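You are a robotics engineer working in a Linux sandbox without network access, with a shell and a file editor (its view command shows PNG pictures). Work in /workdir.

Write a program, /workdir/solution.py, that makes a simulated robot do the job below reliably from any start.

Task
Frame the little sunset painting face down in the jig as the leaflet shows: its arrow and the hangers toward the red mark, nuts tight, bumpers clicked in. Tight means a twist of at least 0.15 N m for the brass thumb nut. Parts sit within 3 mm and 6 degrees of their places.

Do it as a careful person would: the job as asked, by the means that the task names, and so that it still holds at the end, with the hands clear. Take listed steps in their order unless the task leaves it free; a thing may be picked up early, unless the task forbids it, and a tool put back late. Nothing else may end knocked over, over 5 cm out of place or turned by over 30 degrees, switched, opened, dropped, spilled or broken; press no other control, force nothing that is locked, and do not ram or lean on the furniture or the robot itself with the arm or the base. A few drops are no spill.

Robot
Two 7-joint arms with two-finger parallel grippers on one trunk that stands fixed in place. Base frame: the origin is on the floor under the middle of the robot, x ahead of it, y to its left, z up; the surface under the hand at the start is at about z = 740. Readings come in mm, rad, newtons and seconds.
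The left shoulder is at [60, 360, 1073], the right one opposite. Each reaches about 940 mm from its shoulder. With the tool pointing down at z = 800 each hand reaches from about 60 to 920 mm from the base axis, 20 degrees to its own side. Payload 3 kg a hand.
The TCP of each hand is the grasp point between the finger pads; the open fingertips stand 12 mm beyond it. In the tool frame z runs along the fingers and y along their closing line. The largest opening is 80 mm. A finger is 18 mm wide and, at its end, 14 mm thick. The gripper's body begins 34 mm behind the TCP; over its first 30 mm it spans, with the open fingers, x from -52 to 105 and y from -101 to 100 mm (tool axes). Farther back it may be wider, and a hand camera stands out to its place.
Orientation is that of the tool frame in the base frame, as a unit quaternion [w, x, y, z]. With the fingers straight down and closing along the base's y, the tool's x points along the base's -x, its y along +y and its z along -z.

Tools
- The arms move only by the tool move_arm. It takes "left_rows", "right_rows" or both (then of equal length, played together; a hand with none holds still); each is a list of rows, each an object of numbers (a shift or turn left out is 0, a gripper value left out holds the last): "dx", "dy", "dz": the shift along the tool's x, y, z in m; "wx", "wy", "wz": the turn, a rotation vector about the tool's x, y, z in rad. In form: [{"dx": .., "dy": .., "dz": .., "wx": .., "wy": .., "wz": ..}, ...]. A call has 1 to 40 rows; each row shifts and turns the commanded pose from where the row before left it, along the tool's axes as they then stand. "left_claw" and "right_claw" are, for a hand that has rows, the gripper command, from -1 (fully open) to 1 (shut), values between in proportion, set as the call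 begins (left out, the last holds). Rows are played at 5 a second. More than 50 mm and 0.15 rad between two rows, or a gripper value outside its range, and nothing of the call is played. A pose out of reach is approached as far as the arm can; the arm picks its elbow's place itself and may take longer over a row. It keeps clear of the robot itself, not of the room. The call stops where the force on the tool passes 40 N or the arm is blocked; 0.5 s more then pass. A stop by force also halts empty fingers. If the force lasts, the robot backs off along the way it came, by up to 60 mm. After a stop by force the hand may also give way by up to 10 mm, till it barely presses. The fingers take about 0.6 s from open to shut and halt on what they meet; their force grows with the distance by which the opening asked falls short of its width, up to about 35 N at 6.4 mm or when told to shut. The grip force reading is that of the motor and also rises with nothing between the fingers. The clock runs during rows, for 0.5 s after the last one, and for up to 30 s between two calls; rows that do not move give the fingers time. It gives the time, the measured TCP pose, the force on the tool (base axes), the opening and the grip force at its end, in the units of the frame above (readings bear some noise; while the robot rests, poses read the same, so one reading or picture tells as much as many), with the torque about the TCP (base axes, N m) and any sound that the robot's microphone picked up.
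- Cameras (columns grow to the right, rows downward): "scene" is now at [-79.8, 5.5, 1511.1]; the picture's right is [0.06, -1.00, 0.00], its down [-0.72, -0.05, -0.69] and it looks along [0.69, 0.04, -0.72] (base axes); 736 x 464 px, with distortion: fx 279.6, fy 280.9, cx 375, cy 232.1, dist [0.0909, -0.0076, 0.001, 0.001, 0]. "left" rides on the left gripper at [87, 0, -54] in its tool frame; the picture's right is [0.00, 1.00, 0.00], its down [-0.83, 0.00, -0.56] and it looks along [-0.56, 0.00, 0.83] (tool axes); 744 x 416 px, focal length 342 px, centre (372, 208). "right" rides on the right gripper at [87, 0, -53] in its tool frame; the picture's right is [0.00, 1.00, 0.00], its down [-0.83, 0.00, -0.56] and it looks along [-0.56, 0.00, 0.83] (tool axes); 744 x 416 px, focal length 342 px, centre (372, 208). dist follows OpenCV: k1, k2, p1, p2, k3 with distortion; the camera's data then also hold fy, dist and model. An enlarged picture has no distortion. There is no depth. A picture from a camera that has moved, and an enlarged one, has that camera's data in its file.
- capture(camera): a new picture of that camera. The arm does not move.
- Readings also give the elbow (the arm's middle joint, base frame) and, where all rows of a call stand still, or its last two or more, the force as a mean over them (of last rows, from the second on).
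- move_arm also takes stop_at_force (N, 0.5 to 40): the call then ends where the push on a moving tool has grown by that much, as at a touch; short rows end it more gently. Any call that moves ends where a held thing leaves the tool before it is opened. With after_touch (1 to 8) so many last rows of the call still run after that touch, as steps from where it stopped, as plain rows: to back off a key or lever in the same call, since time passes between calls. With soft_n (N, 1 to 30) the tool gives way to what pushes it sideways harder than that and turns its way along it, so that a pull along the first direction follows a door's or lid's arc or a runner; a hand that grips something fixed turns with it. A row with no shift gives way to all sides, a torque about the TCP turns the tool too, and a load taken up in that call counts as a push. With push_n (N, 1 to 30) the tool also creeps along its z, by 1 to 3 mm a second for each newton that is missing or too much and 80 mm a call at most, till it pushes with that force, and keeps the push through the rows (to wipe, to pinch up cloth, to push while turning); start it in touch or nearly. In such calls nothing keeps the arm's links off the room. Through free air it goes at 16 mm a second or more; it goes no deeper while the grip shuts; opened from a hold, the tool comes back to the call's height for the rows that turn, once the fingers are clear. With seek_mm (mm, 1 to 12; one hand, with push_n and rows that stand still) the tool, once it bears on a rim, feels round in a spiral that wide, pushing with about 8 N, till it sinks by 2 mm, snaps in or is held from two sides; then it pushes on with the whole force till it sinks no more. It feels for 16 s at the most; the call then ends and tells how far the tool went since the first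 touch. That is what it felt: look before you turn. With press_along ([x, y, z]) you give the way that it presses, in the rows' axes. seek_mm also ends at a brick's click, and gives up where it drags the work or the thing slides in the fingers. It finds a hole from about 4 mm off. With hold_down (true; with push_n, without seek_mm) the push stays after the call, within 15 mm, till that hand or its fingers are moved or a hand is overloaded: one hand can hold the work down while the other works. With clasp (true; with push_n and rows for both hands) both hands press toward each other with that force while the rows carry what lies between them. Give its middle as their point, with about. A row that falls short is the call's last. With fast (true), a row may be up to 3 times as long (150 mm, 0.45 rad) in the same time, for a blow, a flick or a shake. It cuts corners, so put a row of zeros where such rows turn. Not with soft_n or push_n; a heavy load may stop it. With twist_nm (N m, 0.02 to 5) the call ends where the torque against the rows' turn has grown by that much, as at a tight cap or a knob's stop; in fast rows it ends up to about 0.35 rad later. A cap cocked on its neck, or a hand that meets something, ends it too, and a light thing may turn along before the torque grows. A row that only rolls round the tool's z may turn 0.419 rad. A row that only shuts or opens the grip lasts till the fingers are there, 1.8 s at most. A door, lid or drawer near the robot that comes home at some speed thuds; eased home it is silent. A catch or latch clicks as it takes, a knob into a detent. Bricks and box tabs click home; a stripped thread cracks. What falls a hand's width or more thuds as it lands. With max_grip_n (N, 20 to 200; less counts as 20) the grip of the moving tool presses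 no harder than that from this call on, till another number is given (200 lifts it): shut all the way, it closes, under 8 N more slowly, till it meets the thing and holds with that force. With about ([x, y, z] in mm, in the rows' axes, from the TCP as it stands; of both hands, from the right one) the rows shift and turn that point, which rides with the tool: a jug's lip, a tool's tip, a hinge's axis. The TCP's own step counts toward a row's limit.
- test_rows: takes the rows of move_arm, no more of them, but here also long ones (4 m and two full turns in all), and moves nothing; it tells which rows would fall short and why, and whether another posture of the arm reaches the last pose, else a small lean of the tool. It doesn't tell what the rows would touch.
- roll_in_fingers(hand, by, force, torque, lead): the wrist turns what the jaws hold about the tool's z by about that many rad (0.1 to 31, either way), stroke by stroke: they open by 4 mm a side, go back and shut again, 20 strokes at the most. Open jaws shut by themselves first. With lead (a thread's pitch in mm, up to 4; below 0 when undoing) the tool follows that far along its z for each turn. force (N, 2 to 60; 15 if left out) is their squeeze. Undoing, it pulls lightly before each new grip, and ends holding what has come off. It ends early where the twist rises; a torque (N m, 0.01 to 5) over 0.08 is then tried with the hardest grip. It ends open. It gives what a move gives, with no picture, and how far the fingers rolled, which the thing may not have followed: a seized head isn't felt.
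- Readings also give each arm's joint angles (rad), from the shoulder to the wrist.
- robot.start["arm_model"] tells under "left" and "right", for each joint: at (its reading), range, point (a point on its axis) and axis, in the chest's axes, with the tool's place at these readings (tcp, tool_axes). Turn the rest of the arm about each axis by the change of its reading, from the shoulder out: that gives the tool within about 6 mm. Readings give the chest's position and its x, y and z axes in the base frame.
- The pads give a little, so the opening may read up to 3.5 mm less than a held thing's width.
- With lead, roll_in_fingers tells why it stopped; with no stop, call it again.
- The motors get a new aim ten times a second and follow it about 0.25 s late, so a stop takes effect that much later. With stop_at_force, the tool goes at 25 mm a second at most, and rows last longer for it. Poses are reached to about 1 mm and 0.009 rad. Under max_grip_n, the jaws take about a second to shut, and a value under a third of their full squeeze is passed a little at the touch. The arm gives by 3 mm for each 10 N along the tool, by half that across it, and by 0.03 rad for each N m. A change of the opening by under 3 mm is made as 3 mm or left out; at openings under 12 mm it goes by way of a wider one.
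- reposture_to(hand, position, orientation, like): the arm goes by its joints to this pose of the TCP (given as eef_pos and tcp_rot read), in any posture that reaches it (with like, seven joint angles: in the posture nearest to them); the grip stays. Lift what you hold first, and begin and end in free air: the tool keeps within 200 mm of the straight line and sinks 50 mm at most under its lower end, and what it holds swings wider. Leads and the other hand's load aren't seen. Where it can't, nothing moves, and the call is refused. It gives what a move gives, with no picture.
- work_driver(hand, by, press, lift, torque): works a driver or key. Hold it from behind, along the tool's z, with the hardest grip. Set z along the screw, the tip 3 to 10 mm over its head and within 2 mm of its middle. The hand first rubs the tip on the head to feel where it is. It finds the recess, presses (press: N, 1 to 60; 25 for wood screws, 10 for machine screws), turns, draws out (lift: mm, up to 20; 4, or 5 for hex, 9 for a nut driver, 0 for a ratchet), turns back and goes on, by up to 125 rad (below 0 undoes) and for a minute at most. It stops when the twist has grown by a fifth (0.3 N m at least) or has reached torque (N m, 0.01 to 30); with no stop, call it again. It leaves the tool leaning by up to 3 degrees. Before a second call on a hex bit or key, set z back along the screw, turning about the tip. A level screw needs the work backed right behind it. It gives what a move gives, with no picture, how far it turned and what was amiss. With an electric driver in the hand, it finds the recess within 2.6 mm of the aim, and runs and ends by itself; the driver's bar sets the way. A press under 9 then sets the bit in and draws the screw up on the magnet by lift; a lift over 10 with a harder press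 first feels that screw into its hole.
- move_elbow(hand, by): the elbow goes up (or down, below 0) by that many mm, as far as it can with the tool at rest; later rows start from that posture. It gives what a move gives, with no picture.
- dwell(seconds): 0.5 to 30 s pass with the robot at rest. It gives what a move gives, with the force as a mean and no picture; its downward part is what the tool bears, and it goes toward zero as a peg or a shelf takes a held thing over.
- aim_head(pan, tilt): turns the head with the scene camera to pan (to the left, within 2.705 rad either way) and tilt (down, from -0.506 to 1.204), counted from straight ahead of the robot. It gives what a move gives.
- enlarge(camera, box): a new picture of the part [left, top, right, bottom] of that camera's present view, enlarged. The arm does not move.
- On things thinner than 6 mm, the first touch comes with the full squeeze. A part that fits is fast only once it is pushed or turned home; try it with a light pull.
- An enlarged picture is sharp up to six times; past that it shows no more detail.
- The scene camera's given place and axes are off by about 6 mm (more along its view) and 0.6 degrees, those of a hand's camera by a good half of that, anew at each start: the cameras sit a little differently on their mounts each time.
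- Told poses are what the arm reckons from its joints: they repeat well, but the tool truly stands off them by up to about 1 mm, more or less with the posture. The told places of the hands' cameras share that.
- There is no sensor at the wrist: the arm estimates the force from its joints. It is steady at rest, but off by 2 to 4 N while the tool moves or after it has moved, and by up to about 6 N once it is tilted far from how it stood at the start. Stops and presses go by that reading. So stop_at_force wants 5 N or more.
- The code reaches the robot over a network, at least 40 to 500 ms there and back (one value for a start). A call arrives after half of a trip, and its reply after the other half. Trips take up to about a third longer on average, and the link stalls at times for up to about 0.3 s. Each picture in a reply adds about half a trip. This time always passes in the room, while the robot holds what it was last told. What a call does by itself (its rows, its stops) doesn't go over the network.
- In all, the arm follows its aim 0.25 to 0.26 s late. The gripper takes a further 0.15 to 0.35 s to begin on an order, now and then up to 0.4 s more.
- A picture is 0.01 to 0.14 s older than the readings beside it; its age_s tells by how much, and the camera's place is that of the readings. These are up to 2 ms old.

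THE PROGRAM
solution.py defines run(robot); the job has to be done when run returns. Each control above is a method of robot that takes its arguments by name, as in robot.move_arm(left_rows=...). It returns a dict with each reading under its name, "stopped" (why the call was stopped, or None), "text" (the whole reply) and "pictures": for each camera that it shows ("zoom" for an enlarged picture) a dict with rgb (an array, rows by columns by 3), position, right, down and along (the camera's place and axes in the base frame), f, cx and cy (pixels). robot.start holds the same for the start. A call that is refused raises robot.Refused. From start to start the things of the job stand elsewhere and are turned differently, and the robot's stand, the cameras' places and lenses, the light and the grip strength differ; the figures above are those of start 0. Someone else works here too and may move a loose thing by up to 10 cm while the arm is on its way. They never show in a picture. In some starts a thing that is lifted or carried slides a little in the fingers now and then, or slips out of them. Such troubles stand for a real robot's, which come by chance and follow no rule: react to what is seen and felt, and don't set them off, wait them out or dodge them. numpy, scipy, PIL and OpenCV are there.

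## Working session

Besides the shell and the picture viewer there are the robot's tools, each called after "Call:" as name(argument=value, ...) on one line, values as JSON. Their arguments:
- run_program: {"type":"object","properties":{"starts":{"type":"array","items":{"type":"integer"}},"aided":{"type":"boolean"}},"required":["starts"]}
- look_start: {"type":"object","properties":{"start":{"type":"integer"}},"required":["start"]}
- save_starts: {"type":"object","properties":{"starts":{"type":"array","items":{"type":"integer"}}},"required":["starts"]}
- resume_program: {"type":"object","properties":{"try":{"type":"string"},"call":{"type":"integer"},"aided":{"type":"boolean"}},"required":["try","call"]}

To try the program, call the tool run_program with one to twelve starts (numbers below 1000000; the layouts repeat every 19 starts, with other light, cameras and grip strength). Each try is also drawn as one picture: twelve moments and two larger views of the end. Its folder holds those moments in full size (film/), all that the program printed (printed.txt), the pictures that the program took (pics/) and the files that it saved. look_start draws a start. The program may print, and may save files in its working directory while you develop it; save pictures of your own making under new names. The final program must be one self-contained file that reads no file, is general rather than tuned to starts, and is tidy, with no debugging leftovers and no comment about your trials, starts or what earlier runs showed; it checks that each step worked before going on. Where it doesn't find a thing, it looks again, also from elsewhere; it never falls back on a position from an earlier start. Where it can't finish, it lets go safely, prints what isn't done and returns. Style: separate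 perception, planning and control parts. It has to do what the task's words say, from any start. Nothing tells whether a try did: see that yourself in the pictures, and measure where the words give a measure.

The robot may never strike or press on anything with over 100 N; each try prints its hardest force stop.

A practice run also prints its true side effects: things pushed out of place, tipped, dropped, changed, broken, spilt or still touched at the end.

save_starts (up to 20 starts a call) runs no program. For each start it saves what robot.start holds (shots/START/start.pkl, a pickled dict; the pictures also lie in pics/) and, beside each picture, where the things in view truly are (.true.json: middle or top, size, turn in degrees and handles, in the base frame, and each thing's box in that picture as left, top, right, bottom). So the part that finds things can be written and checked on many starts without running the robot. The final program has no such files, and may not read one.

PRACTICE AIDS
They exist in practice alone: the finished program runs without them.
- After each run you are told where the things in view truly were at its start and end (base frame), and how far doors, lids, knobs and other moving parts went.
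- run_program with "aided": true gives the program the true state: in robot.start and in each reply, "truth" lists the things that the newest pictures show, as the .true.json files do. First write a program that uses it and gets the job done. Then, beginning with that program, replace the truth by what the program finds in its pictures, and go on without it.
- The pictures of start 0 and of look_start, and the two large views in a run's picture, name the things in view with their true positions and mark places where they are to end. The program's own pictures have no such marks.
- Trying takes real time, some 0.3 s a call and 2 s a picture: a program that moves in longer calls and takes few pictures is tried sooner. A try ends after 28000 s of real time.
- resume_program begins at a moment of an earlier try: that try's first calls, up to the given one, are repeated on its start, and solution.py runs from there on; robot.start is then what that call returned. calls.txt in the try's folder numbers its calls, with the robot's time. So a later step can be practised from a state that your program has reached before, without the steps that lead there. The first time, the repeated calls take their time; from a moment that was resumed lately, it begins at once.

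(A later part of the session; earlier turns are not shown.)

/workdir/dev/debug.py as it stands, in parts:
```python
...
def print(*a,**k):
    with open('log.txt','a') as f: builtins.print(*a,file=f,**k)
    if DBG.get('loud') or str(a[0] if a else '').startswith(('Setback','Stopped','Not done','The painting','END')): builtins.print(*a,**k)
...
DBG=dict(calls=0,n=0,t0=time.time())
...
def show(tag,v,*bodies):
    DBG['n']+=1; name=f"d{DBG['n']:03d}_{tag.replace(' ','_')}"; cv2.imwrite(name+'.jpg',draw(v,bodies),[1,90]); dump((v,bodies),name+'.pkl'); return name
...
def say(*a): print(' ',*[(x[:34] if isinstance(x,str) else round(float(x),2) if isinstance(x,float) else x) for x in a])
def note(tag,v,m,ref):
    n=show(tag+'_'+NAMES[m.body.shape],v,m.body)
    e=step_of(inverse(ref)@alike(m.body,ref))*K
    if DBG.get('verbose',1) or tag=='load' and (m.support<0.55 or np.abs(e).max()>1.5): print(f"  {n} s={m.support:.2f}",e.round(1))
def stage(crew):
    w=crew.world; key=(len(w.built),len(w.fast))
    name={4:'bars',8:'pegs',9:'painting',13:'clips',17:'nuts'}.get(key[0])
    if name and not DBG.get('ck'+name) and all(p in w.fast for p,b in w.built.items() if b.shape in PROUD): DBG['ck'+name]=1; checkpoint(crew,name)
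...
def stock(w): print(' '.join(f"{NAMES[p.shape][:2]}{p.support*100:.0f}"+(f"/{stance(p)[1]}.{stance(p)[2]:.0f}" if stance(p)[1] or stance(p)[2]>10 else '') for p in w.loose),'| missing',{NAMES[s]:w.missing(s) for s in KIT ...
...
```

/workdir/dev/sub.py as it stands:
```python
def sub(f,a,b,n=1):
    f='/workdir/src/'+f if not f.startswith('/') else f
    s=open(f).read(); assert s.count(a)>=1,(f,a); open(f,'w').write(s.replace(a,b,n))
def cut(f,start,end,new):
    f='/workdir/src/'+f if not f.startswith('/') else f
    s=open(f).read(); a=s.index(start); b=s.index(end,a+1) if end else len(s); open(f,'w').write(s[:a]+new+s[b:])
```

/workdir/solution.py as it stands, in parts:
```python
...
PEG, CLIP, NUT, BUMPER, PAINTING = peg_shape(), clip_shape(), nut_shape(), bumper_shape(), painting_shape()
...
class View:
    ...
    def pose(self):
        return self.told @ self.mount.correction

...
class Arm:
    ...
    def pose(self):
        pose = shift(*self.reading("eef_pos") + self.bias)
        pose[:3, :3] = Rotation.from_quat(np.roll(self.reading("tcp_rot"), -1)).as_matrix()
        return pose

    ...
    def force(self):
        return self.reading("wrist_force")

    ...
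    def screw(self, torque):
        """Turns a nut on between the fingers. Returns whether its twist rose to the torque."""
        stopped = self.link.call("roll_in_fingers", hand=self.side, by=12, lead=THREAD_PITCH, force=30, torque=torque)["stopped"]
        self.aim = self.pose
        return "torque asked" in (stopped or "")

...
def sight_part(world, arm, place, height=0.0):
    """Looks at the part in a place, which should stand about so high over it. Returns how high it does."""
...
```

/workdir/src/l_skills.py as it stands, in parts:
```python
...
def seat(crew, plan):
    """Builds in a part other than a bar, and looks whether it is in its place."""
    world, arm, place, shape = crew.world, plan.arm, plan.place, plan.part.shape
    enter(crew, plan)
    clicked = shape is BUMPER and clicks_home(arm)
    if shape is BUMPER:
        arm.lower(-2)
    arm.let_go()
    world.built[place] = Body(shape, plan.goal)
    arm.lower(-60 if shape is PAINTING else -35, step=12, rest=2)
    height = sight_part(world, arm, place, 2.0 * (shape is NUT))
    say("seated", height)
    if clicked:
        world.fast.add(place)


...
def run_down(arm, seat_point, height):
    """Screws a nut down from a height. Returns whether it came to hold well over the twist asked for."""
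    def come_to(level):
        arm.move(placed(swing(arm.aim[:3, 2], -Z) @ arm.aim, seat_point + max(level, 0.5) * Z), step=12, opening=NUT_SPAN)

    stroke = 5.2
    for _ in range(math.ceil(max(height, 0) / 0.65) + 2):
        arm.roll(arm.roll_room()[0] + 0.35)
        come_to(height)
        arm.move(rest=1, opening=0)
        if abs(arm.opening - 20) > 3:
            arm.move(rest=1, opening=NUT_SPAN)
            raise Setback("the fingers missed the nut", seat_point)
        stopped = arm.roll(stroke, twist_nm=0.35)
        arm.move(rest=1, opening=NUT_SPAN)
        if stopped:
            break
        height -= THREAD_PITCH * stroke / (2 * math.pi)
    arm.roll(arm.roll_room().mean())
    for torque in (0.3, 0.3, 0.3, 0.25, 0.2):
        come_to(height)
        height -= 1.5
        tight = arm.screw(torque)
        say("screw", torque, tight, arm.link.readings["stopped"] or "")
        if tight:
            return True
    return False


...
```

```bash
cd /workdir/runs; for s in 50 51 52 53 54 55 56; do echo "== $s"; grep -n -B3 -A2 "STOP.*40\|STOP.*force\|REFUSED" 043_start$s/log.txt | cut -c1-170 | head -40; done
```

```text
== 50
80-  d047_sighted_short_bar s=0.47 [ 0.2 -0.1 -0.   0.   0.   0.1]
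81-  d048_sighted_drilled_bar s=0.73 [-0.7  0.1 -0.   0.  -0.   0. ]
82-  seated 0.0
83:STOP[245] move_arm stopped in row 2 (left hand): the force on the tool passed its limit at 40 N (the readings are from after the 
84-  pressed 0.4
85-  d049_sighted_short_bar s=0.60 [-0.5  0.2 -0.   0.  -0.   1. ]
== 51
== 52
== 53
54-  d030_sighted_short_bar s=0.79 [ 1.  -0.5  0.  -0.  -0.   0.4]
55-  d031_sighted_hanger_bar s=0.90 [-0.  -0.4 -0.  -0.  -0.   0. ]
56-  enter True [ 0.18 -0.21 -0.1 ] 9.2 2.1
57:STOP[189] move_arm stopped in row 3 (right hand): the force on the tool passed its limit at 40 N (the readings are from after the
58-  d032_sighted_short_bar s=0.79 [ 0.2  0.4 -0.   0.   0.   0.2]
59-  d033_sighted_hanger_bar s=0.90 [-1.2 -0.1 -0.   0.  -0.  -0.1]
== 54
46-  d025_sighted_hanger_bar s=0.87 [ 0.5 -0.6 -0.  -0.   0.   0. ]
47-  d026_sighted_short_bar s=0.74 [-0.5 -0.3 -0.   0.   0.  -0.5]
48-  enter True [-0.21 -0.08  0.08] 8.56 -0.8
49:STOP[167] move_arm stopped in row 1 (left hand): the force on the tool passed its limit at 40 N (the readings are from after the 
50-  d027_sighted_hanger_bar s=0.88 [-0.6  0.  -0.  -0.   0.   0.2]
51-  d028_sighted_short_bar s=0.68 [-0.8 -0.1 -0.  -0.   0.  -0.1]
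--
158-[430 d99] clip [ 378. -241.  748.] right lean 46 w42 -> (array([ 432., -120.,  757.]), 14)
159-  d100_examine_clip s=0.80 [ 0.1  0.  -0.4  0.   0.   0. ]
160-  d101_examine_clip s=0.76 [-0.1 -0.   0.1 -0.   0.2 -0. ]
161:STOP[436] move_arm stopped in row 5 (right hand): the force on the tool passed its limit at 40 N (the readings are from after the
162-  closed 41.0 42 [-1.38  0.    1.25]
163-  d102_load_clip s=0.83 [ 0.1  0.  -0.   0.7  0.1  0.1]
== 55
180-[495 d114] clip [437.  97. 746.] right lean 46 w42 -> (array([485., -40., 759.]), 12)
181-  d115_examine_clip s=0.81 [-0.7 -0.5  0.  -0.  -0.   0.1]
182-  d116_examine_clip s=0.71 [ 0.3  0.1 -0.   0.   0.  -0.1]
183:STOP[503] move_arm stopped in row 5 (right hand): the force on the tool passed its limit at 40 N (the readings are from after the
184-  closed 41.0 42 [-1.04 -0.    1.05]
185-  d117_load_clip s=0.92 [ 0.2 -0.2 -0.2 -0.1 -0.   0.1]
186:STOP[510] move_arm stopped in row 6 (right hand): the force on the tool passed its limit at 40 N (the readings are from after the
187-  d118_examine_clip s=0.82 [-0.1 -0.  -2.5  0.   2.6  0. ]
188-[514 d118] clip [486. -45. 756.] left lean 46 w42 -> (array([485., -40., 757.]), 14)
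--
217-  d137_sighted_short_bar s=0.78 [ 0.5 -0.1 -0.   0.  -0.  -0. ]
218-  d138_seated_nut s=0.88 [ 0.4  0.2  4.7 -0.1  0.1  0. ]
219-  nut 4.74 clip 0.86 0.12
220:STOP[640] roll_in_fingers the twist at the wrist rose to the torque asked for
221-  screw 0.3 True the twist at the wrist rose to the
222-  d139_sighted_short_bar s=0.82 [-0.8  1.4 -0.   0.   0.  -0.8]
== 56
103-  d064_hook_painting s=0.81 [-0.2  0.1  0.  -0.  -0.   0.1]
104-  painting 0.81
105-  d065_load_painting s=0.88 [ 0.3  2.5 -0.   0.1  0.2  1.3]
106:REFUSED reposture_to it found no way there; nothing moved
107-  d066_offer_painting s=0.80 [-1.2  0.9 -1.2  0.3 -0.3  0.4]
108-  offer 0.8 [-1.18  0.9  -1.23  0.25 -0.25  0.41]
```

View /workdir/runs/043_start50/film.png

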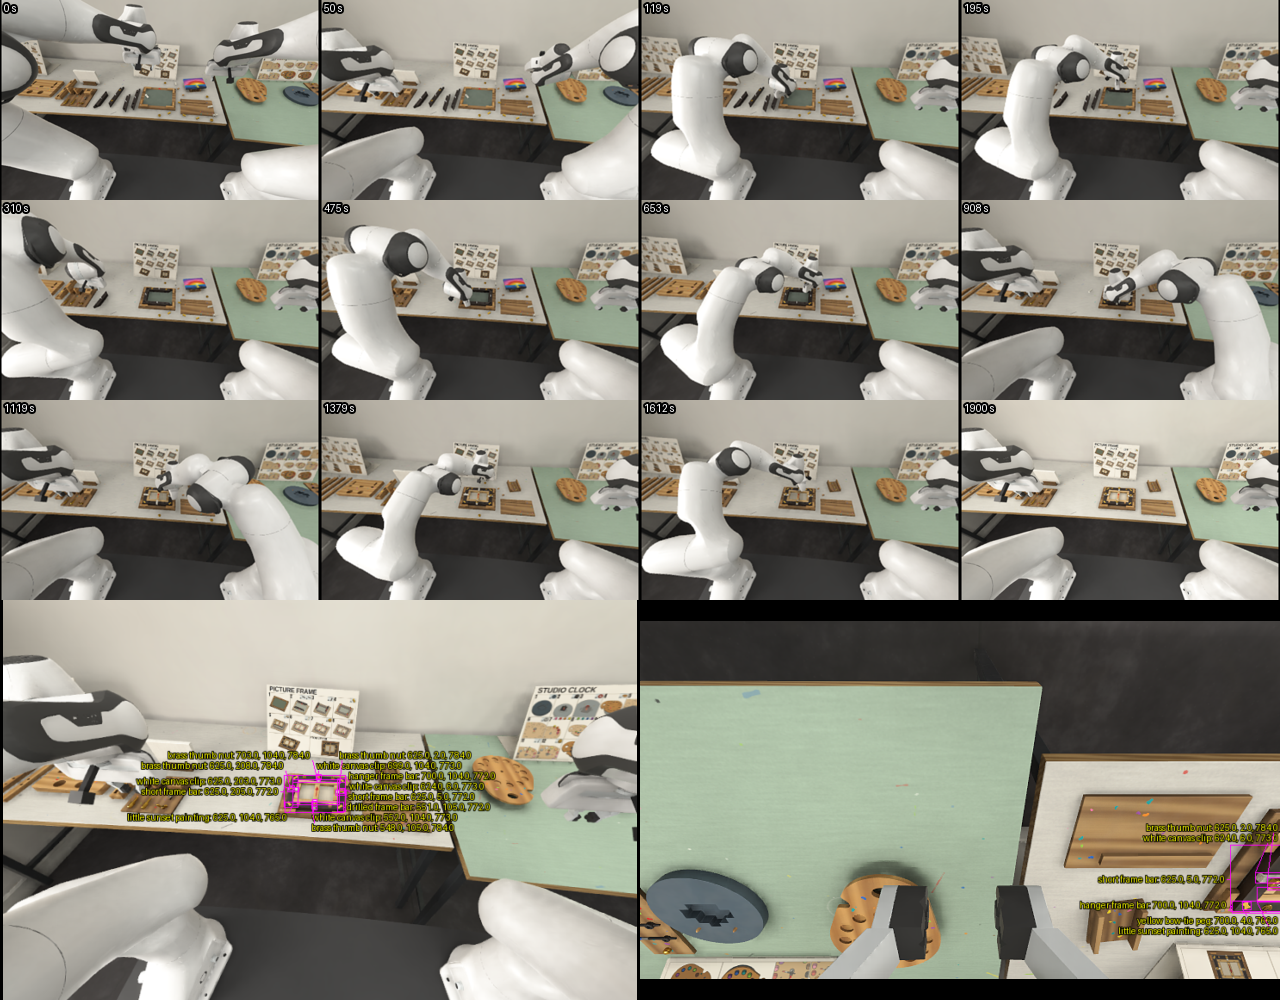

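```bash
cd /workdir/runs; ls 043_start54 | grep -v '^d[0-9]' ; sed -n '434,439p' 043_start54/calls.txt | cut -c1-300; echo; sed -n '165,170p' 043_start54/calls.txt | cut -c1-300; echo; sed -n '187,191p' 043_start53/calls.txt | cut -c1-300; echo; sed -n '242,247p' 043_start50/calls.txt | cut -c1-300; echo; sed -n '502,512p' 043_start55/calls.txt | cut -c1-300; grep -h "lean 46" 04[23]_*/log.txt | awk '{print $3,$(NF-8),$(NF-7)}' | wc -l; grep -c "lean 46" 04[23]_*/log.txt
```

```text
calls.txt
ck_bars.pkl
ck_clips.pkl
ck_nuts.pkl
ck_painting.pkl
ck_pegs.pkl
ck_survey.pkl
film
film.png
log.txt
pics
printed.txt
solution.py
434 853.0 s move_arm
435 853.4 s enlarge
436 856.3 s move_arm
437 858.4 s move_arm
438 860.3 s move_arm
439 860.7 s enlarge

165 357.6 s move_arm
166 358.9 s move_arm
167 360.5 s move_arm
168 362.4 s move_arm
169 362.8 s enlarge
170 364.5 s move_arm

187 376.4 s move_arm
188 377.8 s move_arm
189 379.5 s move_arm
190 381.3 s dwell
191 382.7 s move_arm

242 468.7 s reposture_to
243 470.4 s move_arm
244 471.7 s move_arm
245 472.9 s move_arm
246 474.8 s move_arm
247 476.1 s move_arm

502 853.8 s enlarge
503 856.6 s move_arm
504 858.4 s move_arm
505 860.1 s move_arm
506 860.4 s enlarge
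507 861.7 s move_arm
508 865.5 s reposture_to
509 866.6 s move_arm
510 868.6 s move_arm
511 870.3 s dwell
512 871.6 s move_arm
44
042_start40/log.txt:2
042_start42/log.txt:6
042_start43/log.txt:3
042_start44/log.txt:2
042_start45/log.txt:3
042_start46/log.txt:2
042_start48/log.txt:2
043_start50/log.txt:2
043_start51/log.txt:2
043_start52/log.txt:2
043_start53/log.txt:3
043_start54/log.txt:6
043_start55/log.txt:6
043_start56/log.txt:3
```

```bash
cd /workdir/runs; for s in 50 52 53; do echo "== $s"; grep -n -B5 -A4 "^Setback" 043_start$s/log.txt | cut -c1-170 ; done
```

```text
== 50
6-  closed 12.9 14 [0.06 0.   0.79]
7-  d003_load_clip s=0.88 [ 0.2 -0.   0.  -0.  -0.2  0. ]
8-STOP[58] reposture_to stopped (left hand): the held thing left the tool; the commanded pose is now the measured one
9-HEARD[58] thud
10-[59 d3] ! [705. 360. 864.]
11:Setback: the clip slipped out of the fingers.
12-[67 d5] hanger bar [612. 461. 760.] left lean 0 w26 -> ('bar', 0)
13-  d006_examine_hanger_bar s=0.91 [ 0.3 -0.8  0.   0.   0.  -0.1]
14-  d007_examine_hanger_bar s=0.87 [-0.5 -0.1 -0.   0.   0.  -0. ]
15-  closed 25.5 26.0 [ 0.1  -0.    0.88]
--
29-  result 0.87 [ 0.05 -0.59  0.   -0.   -0.01  0.07]
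30-[111 d15] short bar [548. 356. 760.] left lean 0 w26 -> ('bar', 1)
31-  d016_examine_short_bar s=0.87 [ 0.2 -0.5  0.   0.   0.  -0. ]
32-  d017_examine_short_bar s=0.04 [-12.4   1.1  -0.    0.    0.   -1.1]
33-[117 d17] ! [548. 356. 760.]
34:Setback: the short bar is not where it was.
35-[126 d19] short bar [582. 412. 761.] left lean 0 w26 -> ('bar', 1)
36-  d020_examine_short_bar s=0.87 [-0.3 -0.1 -0.5 -0.   0.   0. ]
37-  d021_examine_short_bar s=0.84 [-0.1 -0.2  0.   0.   0.  -0. ]
38-  closed 25.5 26.0 [-0.41  0.   -0.07]
--
101-  d060_sighted_short_bar s=0.91 [ 0.1  0.   0.  -0.  -0.  -0.1]
102-[282 d60] peg [584. -73. 751.] left lean 19 w10 -> (array([ 530., -144.,  755.]), 0)
103-  d061_examine_peg s=0.94 [ 0.1  0.2  0.   0.3 -0.6 -0.5]
104-  d062_examine_peg s=0.94 [ 0.1  0.3  0.   0.  -0.  -0.1]
105-[289 d62] ! [583. -73. 751.]
106:Setback: something is in the way of the peg.
107-[300 d64] peg [583. -73. 751.] left lean 13 w10 -> (array([ 530., -144.,  755.]), 0)
108-  d065_examine_peg s=0.91 [ 1.3  0.2  0.9  7.  -1.5 -1. ]
109-[303 d65] peg [584. -71. 751.] left lean 0 w10 -> (array([ 530., -144.,  755.]), 7)
110-  d066_examine_peg s=0.94 [-0.6 -0.3 -0.5 -6.3  1.4  0.8]
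== 52
35-  result 0.8 [ 0.2  -0.03  0.01 -0.   -0.01 -0.11]
36-[130 d19] short bar [608. 518. 760.] left lean 0 w26 -> ('bar', 3)
37-  d020_examine_short_bar s=0.91 [-0.1  0.  -0.1  0.  -0.  -0. ]
38-  d021_examine_short_bar s=0.15 [ 1.2 -4.1 -0.   0.  -0.  -0.1]
39-[136 d21] ! [608. 518. 760.]
40:Setback: the short bar is not where it was.
41-[145 d23] short bar [671. 488. 760.] left lean 0 w26 -> ('bar', 3)
42-  d024_examine_short_bar s=0.91 [ 0.1 -0.1 -0.1  0.   0.  -0.1]
43-  d025_examine_short_bar s=0.90 [-0.1  0.2  0.  -0.   0.  -0. ]
44-  closed 25.5 26.0 [ 0.42  0.   -0.28]
--
310-  d188_examine_bumper s=0.91 [-0.1  0.3 -0.3 -0.  -0.  -0. ]
311-  touch -0.41 -4.0 [-1.1 -0.2  7.2] 0.0
312-  dragged [15.73 76.8  -4.21] [16.26 78.33  0.  ] [ 1.5 -0.4  0.7]
313-  d189_examine_bumper s=0.00 [ 0.5 -4.1 -1.3 -2.5 -0.3  0. ]
314-[964 d189] ! [ 710. -164.  747.]
315:Setback: the bumper is not where it was.
316-[974 d191] DRAG bumper [ 698. -236.  747.] right lean 0 o27
317-  d192_examine_bumper s=0.93 [ 0.   0.3 -0.2 -0.9  0.1  0. ]
318-  touch -0.24 -0.76 [ 0.7 -0.2  1.1] 16.3
319-  dragged [19.29 77.77  1.86] [20.71 77.27  0.  ] [1.3 1.  0.1]
== 53
238-  nut -0.31 clip 0.84 1.63
239-[737 d145] nut [373. 111. 745.] left lean 0 w22 -> ('nut', 2)
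240-  d146_examine_nut s=0.88 [ 0.5  0.1 -0.  -0.   0.   0. ]
241-  d147_examine_nut s=0.00 [ 0.  0.  0.  0. -0.  0.]
242-[743 d147] ! [374. 111. 745.]
243:Setback: the nut is not where it was.
244-[753 d149] nut [377. 185. 745.] right lean 0 w22 -> ('nut', 2)
245-  d150_examine_nut s=0.77 [ 0.4 -0.2 -0.   0.   0.   0. ]
246-  d151_examine_nut s=0.92 [-0.  0. -0. -0. -0. -0.]
247-  closed 20.1 21.8 [-0.57 -0.   -0.52]
```

```bash
cd /workdir/runs; grep -h "^Setback" 03[6-9]_*/log.txt 04*_*/log.txt | sort | uniq -c | sort -rn; ls -d 03[6-9]_* 04*_* | wc -l; grep "slipped" 03[6-9]_*/log.txt 04*_*/log.txt | cut -c1-100; du -sh /workdir/runs; df -h /workdir | tail -1; cd ..; grep -n "say(\|note(\|show(\|stage(\|\bK\b\|e0" src/*.py | cut -c1-150; cat src/f_kinematics.py; cat dev/build.sh
```

```text
     11 Setback: neither hand gets at the hanger bar.
      9 Setback: the bumper is not where it was.
      5 Setback: the nut is not where it was.
      4 Setback: the short bar is not where it was.
      4 Setback: the clip slipped out of the fingers.
      3 Setback: the clip is not where it was.
      3 Setback: something is in the way of the nut.
      2 Setback: the peg is not in its place.
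      2 Setback: the nut slipped out of the fingers.
      1 Setback: the peg slipped out of the fingers.
      1 Setback: the peg sits askew in the fingers.
      1 Setback: the peg is not where it was.
      1 Setback: the hanger bar is not where it was.
      1 Setback: the hanger bar does not go down into the jig.
      1 Setback: the drilled bar slipped out of the fingers.
      1 Setback: the drilled bar is not where it was.
      1 Setback: the drilled bar does not go down into the jig.
      1 Setback: something is in the way of the peg.
      1 Setback: something is in the way of the clip.
30
039_start47/log.txt:Setback: the clip slipped out of the fingers.
039_start47/log.txt:Setback: the nut slipped out of the fingers.
039_start47/log.txt:Setback: the nut slipped out of the fingers.
042_start42/log.txt:Setback: the clip slipped out of the fingers.
042_start42/log.txt:Setback: the clip slipped out of the fingers.
042_start43/log.txt:Setback: the peg slipped out of the fingers.
042_start46/log.txt:Setback: the drilled bar slipped out of the fingers.
043_start50/log.txt:Setback: the clip slipped out of the fingers.
6.8G	/workdir/runs
/dev/vda        252G  8.5G   73G  11% /
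src/k_look.py:93:            show("rescan", views[-1])
src/k_look.py:128:    note("examine", view, match, part.pose)
src/k_look.py:139:    note("load", view, match, guess.pose)
src/k_look.py:149:        note("sighted", view, match, host.pose)
src/k_look.py:165:    note("seated", views[0], match, goal)
src/l_skills.py:34:    say("closed", arm.opening, grip.width, offset)
src/l_skills.py:82:    say("touch", arm.pose[2, 3] - tool[2, 3], arm.aim[2, 3] - tool[2, 3], arm.force, arm.opening)
src/l_skills.py:84:    say("dragged", arm.pose[:3, 3] - tool[:3, 3], plan.way, arm.force)
src/l_skills.py:121:        e0 = step_of(inverse(plan.goal) @ arm.pose @ arm.load.pose) * K
src/l_skills.py:124:        say("enter", entered, e0[[0, 1, 5]], touched, arm.force[2])
src/l_skills.py:128:            say("seek", entered, step_of(inverse(plan.goal) @ arm.pose @ arm.load.pose) * K)
src/l_skills.py:142:        say("press", force, arm.force[2], arm.pose[2, 3], *arm.link.sounds)
src/l_skills.py:159:    say("seated", height)
src/l_skills.py:181:        say("down", arm.pose[2, 3] - tool[2, 3], arm.force)
src/l_skills.py:192:    note("seated", view, match, local @ plan.goal)
src/l_skills.py:194:    say("result", match.support, step_of(inverse(plan.goal) @ pose) * K)
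src/l_skills.py:238:    say("pressed", height)
src/l_skills.py:286:        say("screw", torque, tight, arm.link.readings["stopped"] or "")
src/l_skills.py:304:        say("nut", height, "clip", clip.support, skew)
src/l_skills.py:326:    note("hook", view, match, painting.pose)
src/l_skills.py:327:    say("painting", match.support)
src/l_skills.py:370:        note("offer", view, match, offered.pose)
src/l_skills.py:371:        say("offer", match.support, step_of(inverse(offered.pose) @ match.body.pose) * K)
src/m_job.py:80:            stage(crew)
# =============================================================================
# Planning: the postures of an arm.
# =============================================================================

class Chain:
    """The kinematics of one arm, worked out for many postures at once."""

    REST = np.array([0.0, 0.1, 0.0, 2.1, 0.0, 0.9, -0.8])
    STIFFNESS = np.array([0.4, 0.2, 1.0, 0.1, 1.0, 0.2, 0.02])
    STRETCHED = 0.55  # the elbow's angle beyond which the arm is too straight to steer
    ACROSS = 240.0    # how far the hand may go over to the side where the other arm waits

    def __init__(self, model, chest):
        self.at = np.array(model["at"])
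        self.limits = np.array(model["range"])
        self.limits[3, 0] = self.STRETCHED
        self.points = carry(chest, model["point"])
        self.axes = unit(np.array(model["axis"]) @ chest[:3, :3].T)
        self.tool = chest @ from_axes(*model["tool_axes"], model["tcp"])
        self.crossers = np.cross(np.eye(3), self.axes[:, None])

    def forward(self, joints):
        """The tool's poses, and a point and the direction of each joint's axis."""
        angles = (np.atleast_2d(joints) - self.at)[:, :, None, None]
        turns = np.eye(3) + np.sin(angles) * self.crossers + (1 - np.cos(angles)) * (self.crossers @ self.crossers)
        pose = np.tile(np.eye(4), (len(angles), 1, 1))
        link = pose.copy()
        points, axes = [], []
        for k in range(7):
            points.append(pose[:, :3, :3] @ self.points[k] + pose[:, :3, 3])
            axes.append(pose[:, :3, :3] @ self.axes[k])
            link[:, :3, :3] = turns[:, k]
            link[:, :3, 3] = self.points[k] - turns[:, k] @ self.points[k]
            pose = pose @ link
        return pose @ self.tool, np.stack(points, 1), np.stack(axes, 1)

    def room(self, joints):
        """How far each joint is from its nearer stop, in rad."""
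        return np.minimum(joints - self.limits[:, 0], self.limits[:, 1] - joints)

    def strain(self, joints):
        """How awkward postures are."""
        cramped = np.maximum(0.55 - self.room(joints), 0)
        return np.sum(self.STIFFNESS * (joints - self.REST) ** 2 + 12 * cramped ** 2, axis=-1)

    def follow(self, poses, joints, rounds=30, relax=0.25):
        """Postures that reach poses, found from the given ones, and whether they do."""
        joints = np.array(np.broadcast_to(joints, (len(poses), 7)))
        for k in range(rounds + 1):
            now, points, axes = self.forward(joints)
            twist = Rotation.from_matrix(poses[:, :3, :3] @ now[:, :3, :3].transpose(0, 2, 1)).as_rotvec()
            error = np.c_[(poses[:, :3, 3] - now[:, :3, 3]) / 300, twist]
            if k == rounds:
                return joints, np.abs(error).max(1) < 0.004
            slopes = np.concatenate([np.cross(axes, now[:, None, :3, 3] - points) / 300, axes], axis=2)
            cramped = np.maximum(0.55 - self.room(joints), 0) * np.sign(joints - self.limits.mean(1))
            ease = -relax * np.clip(self.STIFFNESS * (joints - self.REST) + 12 * cramped, -0.5, 0.5)
            ease *= k < rounds - 6
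            wanted = error - np.einsum("nij,ni->nj", slopes, ease)
            square = slopes.transpose(0, 2, 1) @ slopes + 1e-3 * np.eye(6)
            step = ease + (slopes @ np.linalg.solve(square, wanted[..., None]))[..., 0]
            step /= np.maximum(1, np.abs(step).max(1, keepdims=True) / 0.5)
            joints = np.clip(joints + step, self.limits[:, 0] + 0.06, self.limits[:, 1] - 0.06)

    def solve(self, poses):
        """The easiest posture for each pose and its strain, which is infinite out of reach."""
        poses, back = np.unique(np.round(np.reshape(poses, (-1, 4, 4)), 4) + 0.0, axis=0, return_inverse=True)
        seeds = np.tile(self.REST, (2, len(poses), 1))
        seeds[:, :, 6] = [[-2.3], [0.7]]
        joints, reached = self.follow(np.tile(poses, (2, 1, 1)), seeds.reshape(-1, 7))
        strain = np.where(reached, self.strain(joints), np.inf).reshape(2, -1)
        strain[:, poses[:, 1, 3] * np.sign(self.points[0, 1]) < -self.ACROSS] = np.inf
        best = (strain.argmin(0)[back.ravel()], back.ravel())
        return joints.reshape(2, -1, 7)[best], strain[best]


#!/bin/bash
# build.sh [extra files]: concatenates src parts (+ dev extras) into solution.py
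cd /workdir; cat src/[a-z]_*.py "$@" > solution.py; python3 -c "import ast;ast.parse(open('solution.py').read())"; wc -l solution.py
```

```bash
cd /workdir; cp -r src old/src_043; cat > /tmp/e2.py <<'E'
import re,glob
exec(open('/workdir/dev/sub.py').read())
for f in glob.glob('/workdir/src/*.py'):
    s=open(f).read()
    s=re.sub(r'^ +(say|note|show|stage)\(.*\n','',s,flags=re.M)
    s=re.sub(r'^ +e0 = .*\n','',s,flags=re.M)
    s=s.strip('\n')+'\n'
    if not f.endswith('m_job.py'): s+='\n\n'
    open(f,'w').write(s)
sub('l_skills.py','    height = sight_part(world, arm, place, 2.0 * (shape is NUT))','    sight_part(world, arm, place, 2.0 * (shape is NUT))')
sub('l_skills.py','''        tight = arm.screw(torque)
        if tight:
            return True''','''        if arm.screw(torque):
            return True''')
E
python3 /tmp/e2.py
cat >> dev/debug.py <<'E'

# ---- logging wrappers ----
import sys as _sys
def _caller(k=2): return _sys._getframe(k).f_code.co_name
def _wrap(owner,name,after):
    old=owner[name] if isinstance(owner,dict) else getattr(owner,name)
    def new(*a,**k):
        pre=[x.pose.copy() if isinstance(x,Body) else None for x in a]
        r=old(*a,**k)
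        if 'link' in DBG: after(_caller(),r,pre,*a,**k)
        return r
    owner.__setitem__(name,new) if isinstance(owner,dict) else setattr(owner,name,new)
_G=globals()
_wrap(_G,'refit',lambda c,r,pre,views,body,*a,**k: note('examine',views[0],r,pre[1]))
_wrap(_G,'held',lambda c,r,pre,view,guess: note('load',view,r,pre[1]))
_wrap(_G,'sighted',lambda c,r,pre,view,body,*a,**k: note({'sight_hosts':'sighted','inspect':'skew','jig_shift':'jig'}.get(c,'seated'),view,r,pre[1]) if c!='jig_shift' else None)
_wrap(_G,'fit',lambda c,r,pre,body,views,*a,**k: note(c,views[0],r,pre[0]) if c in('sight_painting','hand_over') else None)
_wrap(_G,'take_stock',lambda c,r,pre,world,views,wanted: ([show('rescan',v) for v in views],stock(world)) if c=='rescan' else None)
_wrap(_G,'advance',lambda c,r,pre,crew: stage(crew))
_wrap(_G,'sight_part',lambda c,r,pre,world,arm,place,*a: say('height',place,r))
_wrap(Arm,'feel_down',lambda c,r,pre,arm,level: say('feel',c,r,arm.pose[2,3]-level,arm.force[2]))
_wrap(Arm,'press',lambda c,r,pre,arm,force,**k: say('press',c,force,arm.force[2],arm.pose[2,3],k.get('seek_mm','')))
_wrap(Arm,'wiggle',lambda c,r,pre,arm,force: say('wiggle',arm.pose[2,3]))
_wrap(Arm,'screw',lambda c,r,pre,arm,torque: say('screw',torque,r))
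_wrap(Arm,'move',lambda c,r,pre,arm,*a,**k: say('closed',c,arm.opening) if k.get('opening')==0 and c in('take','hook_painting','hand_over','drag') else None)
E
dev/build.sh; cat > dev/lint.py <<'E'
import ast,re,collections
s=open('/workdir/solution.py').read(); t=ast.parse(s)
loads=collections.Counter(n.id for n in ast.walk(t) if isinstance(n,ast.Name) and isinstance(n.ctx,ast.Load))
attrs=collections.Counter(n.attr for n in ast.walk(t) if isinstance(n,ast.Attribute) and isinstance(n.ctx,ast.Load))
import builtins
defined=set(dir(builtins))
for n in ast.walk(t):
    if isinstance(n,ast.Name) and not isinstance(n.ctx,ast.Load): defined.add(n.id)
    if isinstance(n,(ast.FunctionDef,ast.ClassDef)): defined.add(n.name)
    if isinstance(n,ast.arg): defined.add(n.arg)
    if isinstance(n,ast.alias): defined.add(n.asname or n.name)
    if isinstance(n,ast.ExceptHandler) and n.name: defined.add(n.name)
print('undefined',[k for k in loads if k not in defined])
for n in t.body:
    names=[n.name] if isinstance(n,(ast.FunctionDef,ast.ClassDef)) else [a.asname or a.name for a in n.names] if isinstance(n,(ast.Import,ast.ImportFrom)) else [x.id for x in ast.walk(n) if isinstance(x,ast.Name) and isinstance(x.ctx,ast.Store)] if isinstance(n,ast.Assign) else []
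    for k in names:
        if not loads[k]: print('unused global',k)
    if isinstance(n,ast.ClassDef):
        for m in n.body:
            for k in [m.name] if isinstance(m,ast.FunctionDef) else [x.id for x in ast.walk(m) if isinstance(x,ast.Name) and isinstance(x.ctx,ast.Store)]:
                if not attrs[k] and not k.startswith('__'): print('unused member',n.name,k)
for n in ast.walk(t):
    if isinstance(n,ast.Attribute) and isinstance(n.ctx,ast.Store) and not attrs[n.attr]: print('unread attr',n.attr,n.lineno)
    if isinstance(n,ast.FunctionDef):
        l={x.id for x in ast.walk(n) if isinstance(x,ast.Name) and isinstance(x.ctx,ast.Load)}
        st={x.id for x in ast.walk(n) if isinstance(x,ast.Name) and isinstance(x.ctx,ast.Store)}|{a.arg for a in ast.walk(n) if isinstance(a,ast.arg)}
        u=st-l-{'_','self'}
        if u: print('unused local',n.name,u)
        if n.end_lineno-n.lineno>34: print('long',n.name,n.end_lineno-n.lineno)
L=s.split('\n'); print('lines',len(L),'over120',[i+1 for i,l in enumerate(L) if len(l)>120])
print('3 blanks',[s[:m.start()].count('\n') for m in re.finditer(r'\n\n\n\n',s)])
E
python3 dev/lint.py
```

```text
2907 solution.py
undefined []
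unused member Match slacks
unused member Arm ROW_MM
unused member Arm force
unused global run
long fit 35
lines 2908 over120 [936, 1110, 1298, 1300, 1584, 1799, 1808, 1810, 1826, 1906, 1939, 2118, 2307, 2330, 2338, 2390, 2412, 2668, 2682]
3 blanks []
```

```bash
cd /workdir; for n in 936 1110 1298 1300 1584 1799 1808 1810 1826 1906 1939 2118 2307 2330 2338 2390 2412 2668 2682; do sed -n "${n}p" solution.py; done; grep -n "slacks" src/*.py | cut -c1-140; grep -n "^# [A-Z]" solution.py
```

```text
        best = max([best] + [fit(start, views, (5, 4, 3, 2, 1.5, 1, 1), Prior(start.pose, (30, 30, 4), (4, 4, 30)), screens)
        cv2.polylines(free, np.round(np.stack([trace.pixels - half, trace.pixels + half], 1)).astype(np.int32), False, 0)
        starts = [tool @ shift(x, 0, z) @ turn(Y, tilt) @ inverse(tool) @ pose for x, z, tilt in itertools.product(*moves)]
                        Prior(start, (2, 0.1, sinking), (0.1, tilting, 0.5), tool[:3, :3]), play=0.01) for start in starts),
                 @ shift(z=-FINGER_TIP), width, cost + abs(lean) / 15) for yaw in yaws for lean in (0, -12, 12, -24, 24)]
        options.append((2 * (part.shape in ROUND) + abs(lean) / 15 + abs(aside) / 6 + np.linalg.norm(spot - part.middle) / 10,
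             for (cost, tool, opening), strain in zip(options, arm.chain.solve(tools)[1] + habit(arm, tools)) if strain < 9]
        if Body(finger_shape(round(opening)), tool).clearance(part) > -2 and world.admits(raised(tool, -1), opening, part):
        gaps = [min([24] + [wall.gap(feelers + k * way).min() for wall in walls]) for k in np.linspace(0, 1, length // 5)]
    return [(yaw + turned, lean + more, abs(turned) / 20 + more / 10) for turned in (-20, 0, 20) for more in (0, 10, 20)]
    return [body for part in world.loose if part.shape is PAINTING and not upright(part) for body in hook_bodies(part, 0)]
        stopped = self.link.call("roll_in_fingers", hand=self.side, by=12, lead=THREAD_PITCH, force=30, torque=torque)["stopped"]
            world.fixtures.append(set_down(RACK, turn(Z, heading(painting.pose[:3, 0])), (*painting.middle[:2], world.table)))
    take_stock(world, views, lambda spot: np.linalg.norm((spot - point)[:2]) < radius and world.top.gap(spot[None])[0] < 30)
        doubts = [part for part in world.loose if not part.certain and part.shape in shapes and world.missing(part.shape) > 0]
    if body.shape in LIES and not coloured_top(Body(body.shape, goal), views, [each for each in screens if each.shape not in BARS]):
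            body = next((Body(shape, part.pose) for part in there if part.shape is shape and world.sits(part, place)), None)
    costs = np.array([arm.chain.solve(tools)[1] for arm in crew.arms]) + [angle_between(tool[:3, 2], -Z) for tool in tools]
        arm.move(placed(swing(arm.aim[:3, 2], -Z) @ arm.aim, seat_point + max(level, 0.5) * Z), step=12, opening=NUT_SPAN)
src/d_fit.py:199:    slacks: np.ndarray
src/d_fit.py:206:def fit(body, views, reaches, prior=None, screens=(), play=0.3, mounts=(), slacks=None):
src/d_fit.py:211:    slacks = np.zeros((len(views), 3)) if slacks is None else np.array(slacks)
src/d_fit.py:214:        return [Trace(view, Body(body.shape, shift(*slack) @ body.pose), screens) for view, slack in zip(views, slacks)]
src/d_fit.py:218:                               np.full(slacks.size, 1 / play ** 2)])
src/d_fit.py:220:            [np.zeros(6), *(step_of(mount.correction) for mount in mounts), slacks.ravel()])
src/d_fit.py:236:        slacks += step[first:].reshape(-1, 3)
src/d_fit.py:241:                 shown / expected, slacks)
src/e_detect.py:42:        slacks = []
src/e_detect.py:46:            slacks.append(best.middle - jig.middle)
src/e_detect.py:47:        match = fit(jig, views, (3, 2, 2, 1.5, 1, 1), lying(jig.pose, 10), mounts=mounts, slacks=slacks)
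16:# Geometry. Lengths are in mm, angles in degrees, poses are 4 x 4 matrices.
108:# Shapes: convex solids for hiding and touching, and edges for matching pictures.
310:# The kit and the hand. A part's z points up once it is built in.
489:# The ways in which a small part can lie: how it is tipped, and the headings that tell it apart.
541:# Perception: pictures, and fitting shapes to the edges in them.
839:# Perception: finding things.
1318:# Planning: the postures of an arm.
1394:# Planning: what is where, and where it belongs.
1397:# The leaflet's steps. Sides count counter-clockwise from the red mark, and a corner follows its side.
1543:# Planning: how to take hold of a part, and where to put it down.
1587:# The grips with which a part can be built in.
1597:# The lines along which the fingers can close on a part: a point, the direction, the width and a cost.
1909:# The painting lies face up on its rack. One hand hooks a finger under its end, tips it up,
1970:# Control: the robot and its arms.
2241:# Control: looking about.
2432:# Control: taking parts, putting them down and building them in.
2532:# For each kind of part, heights over its place: where it meets the rim, where it is surely in, where it is let go.
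2797:# The job.
```

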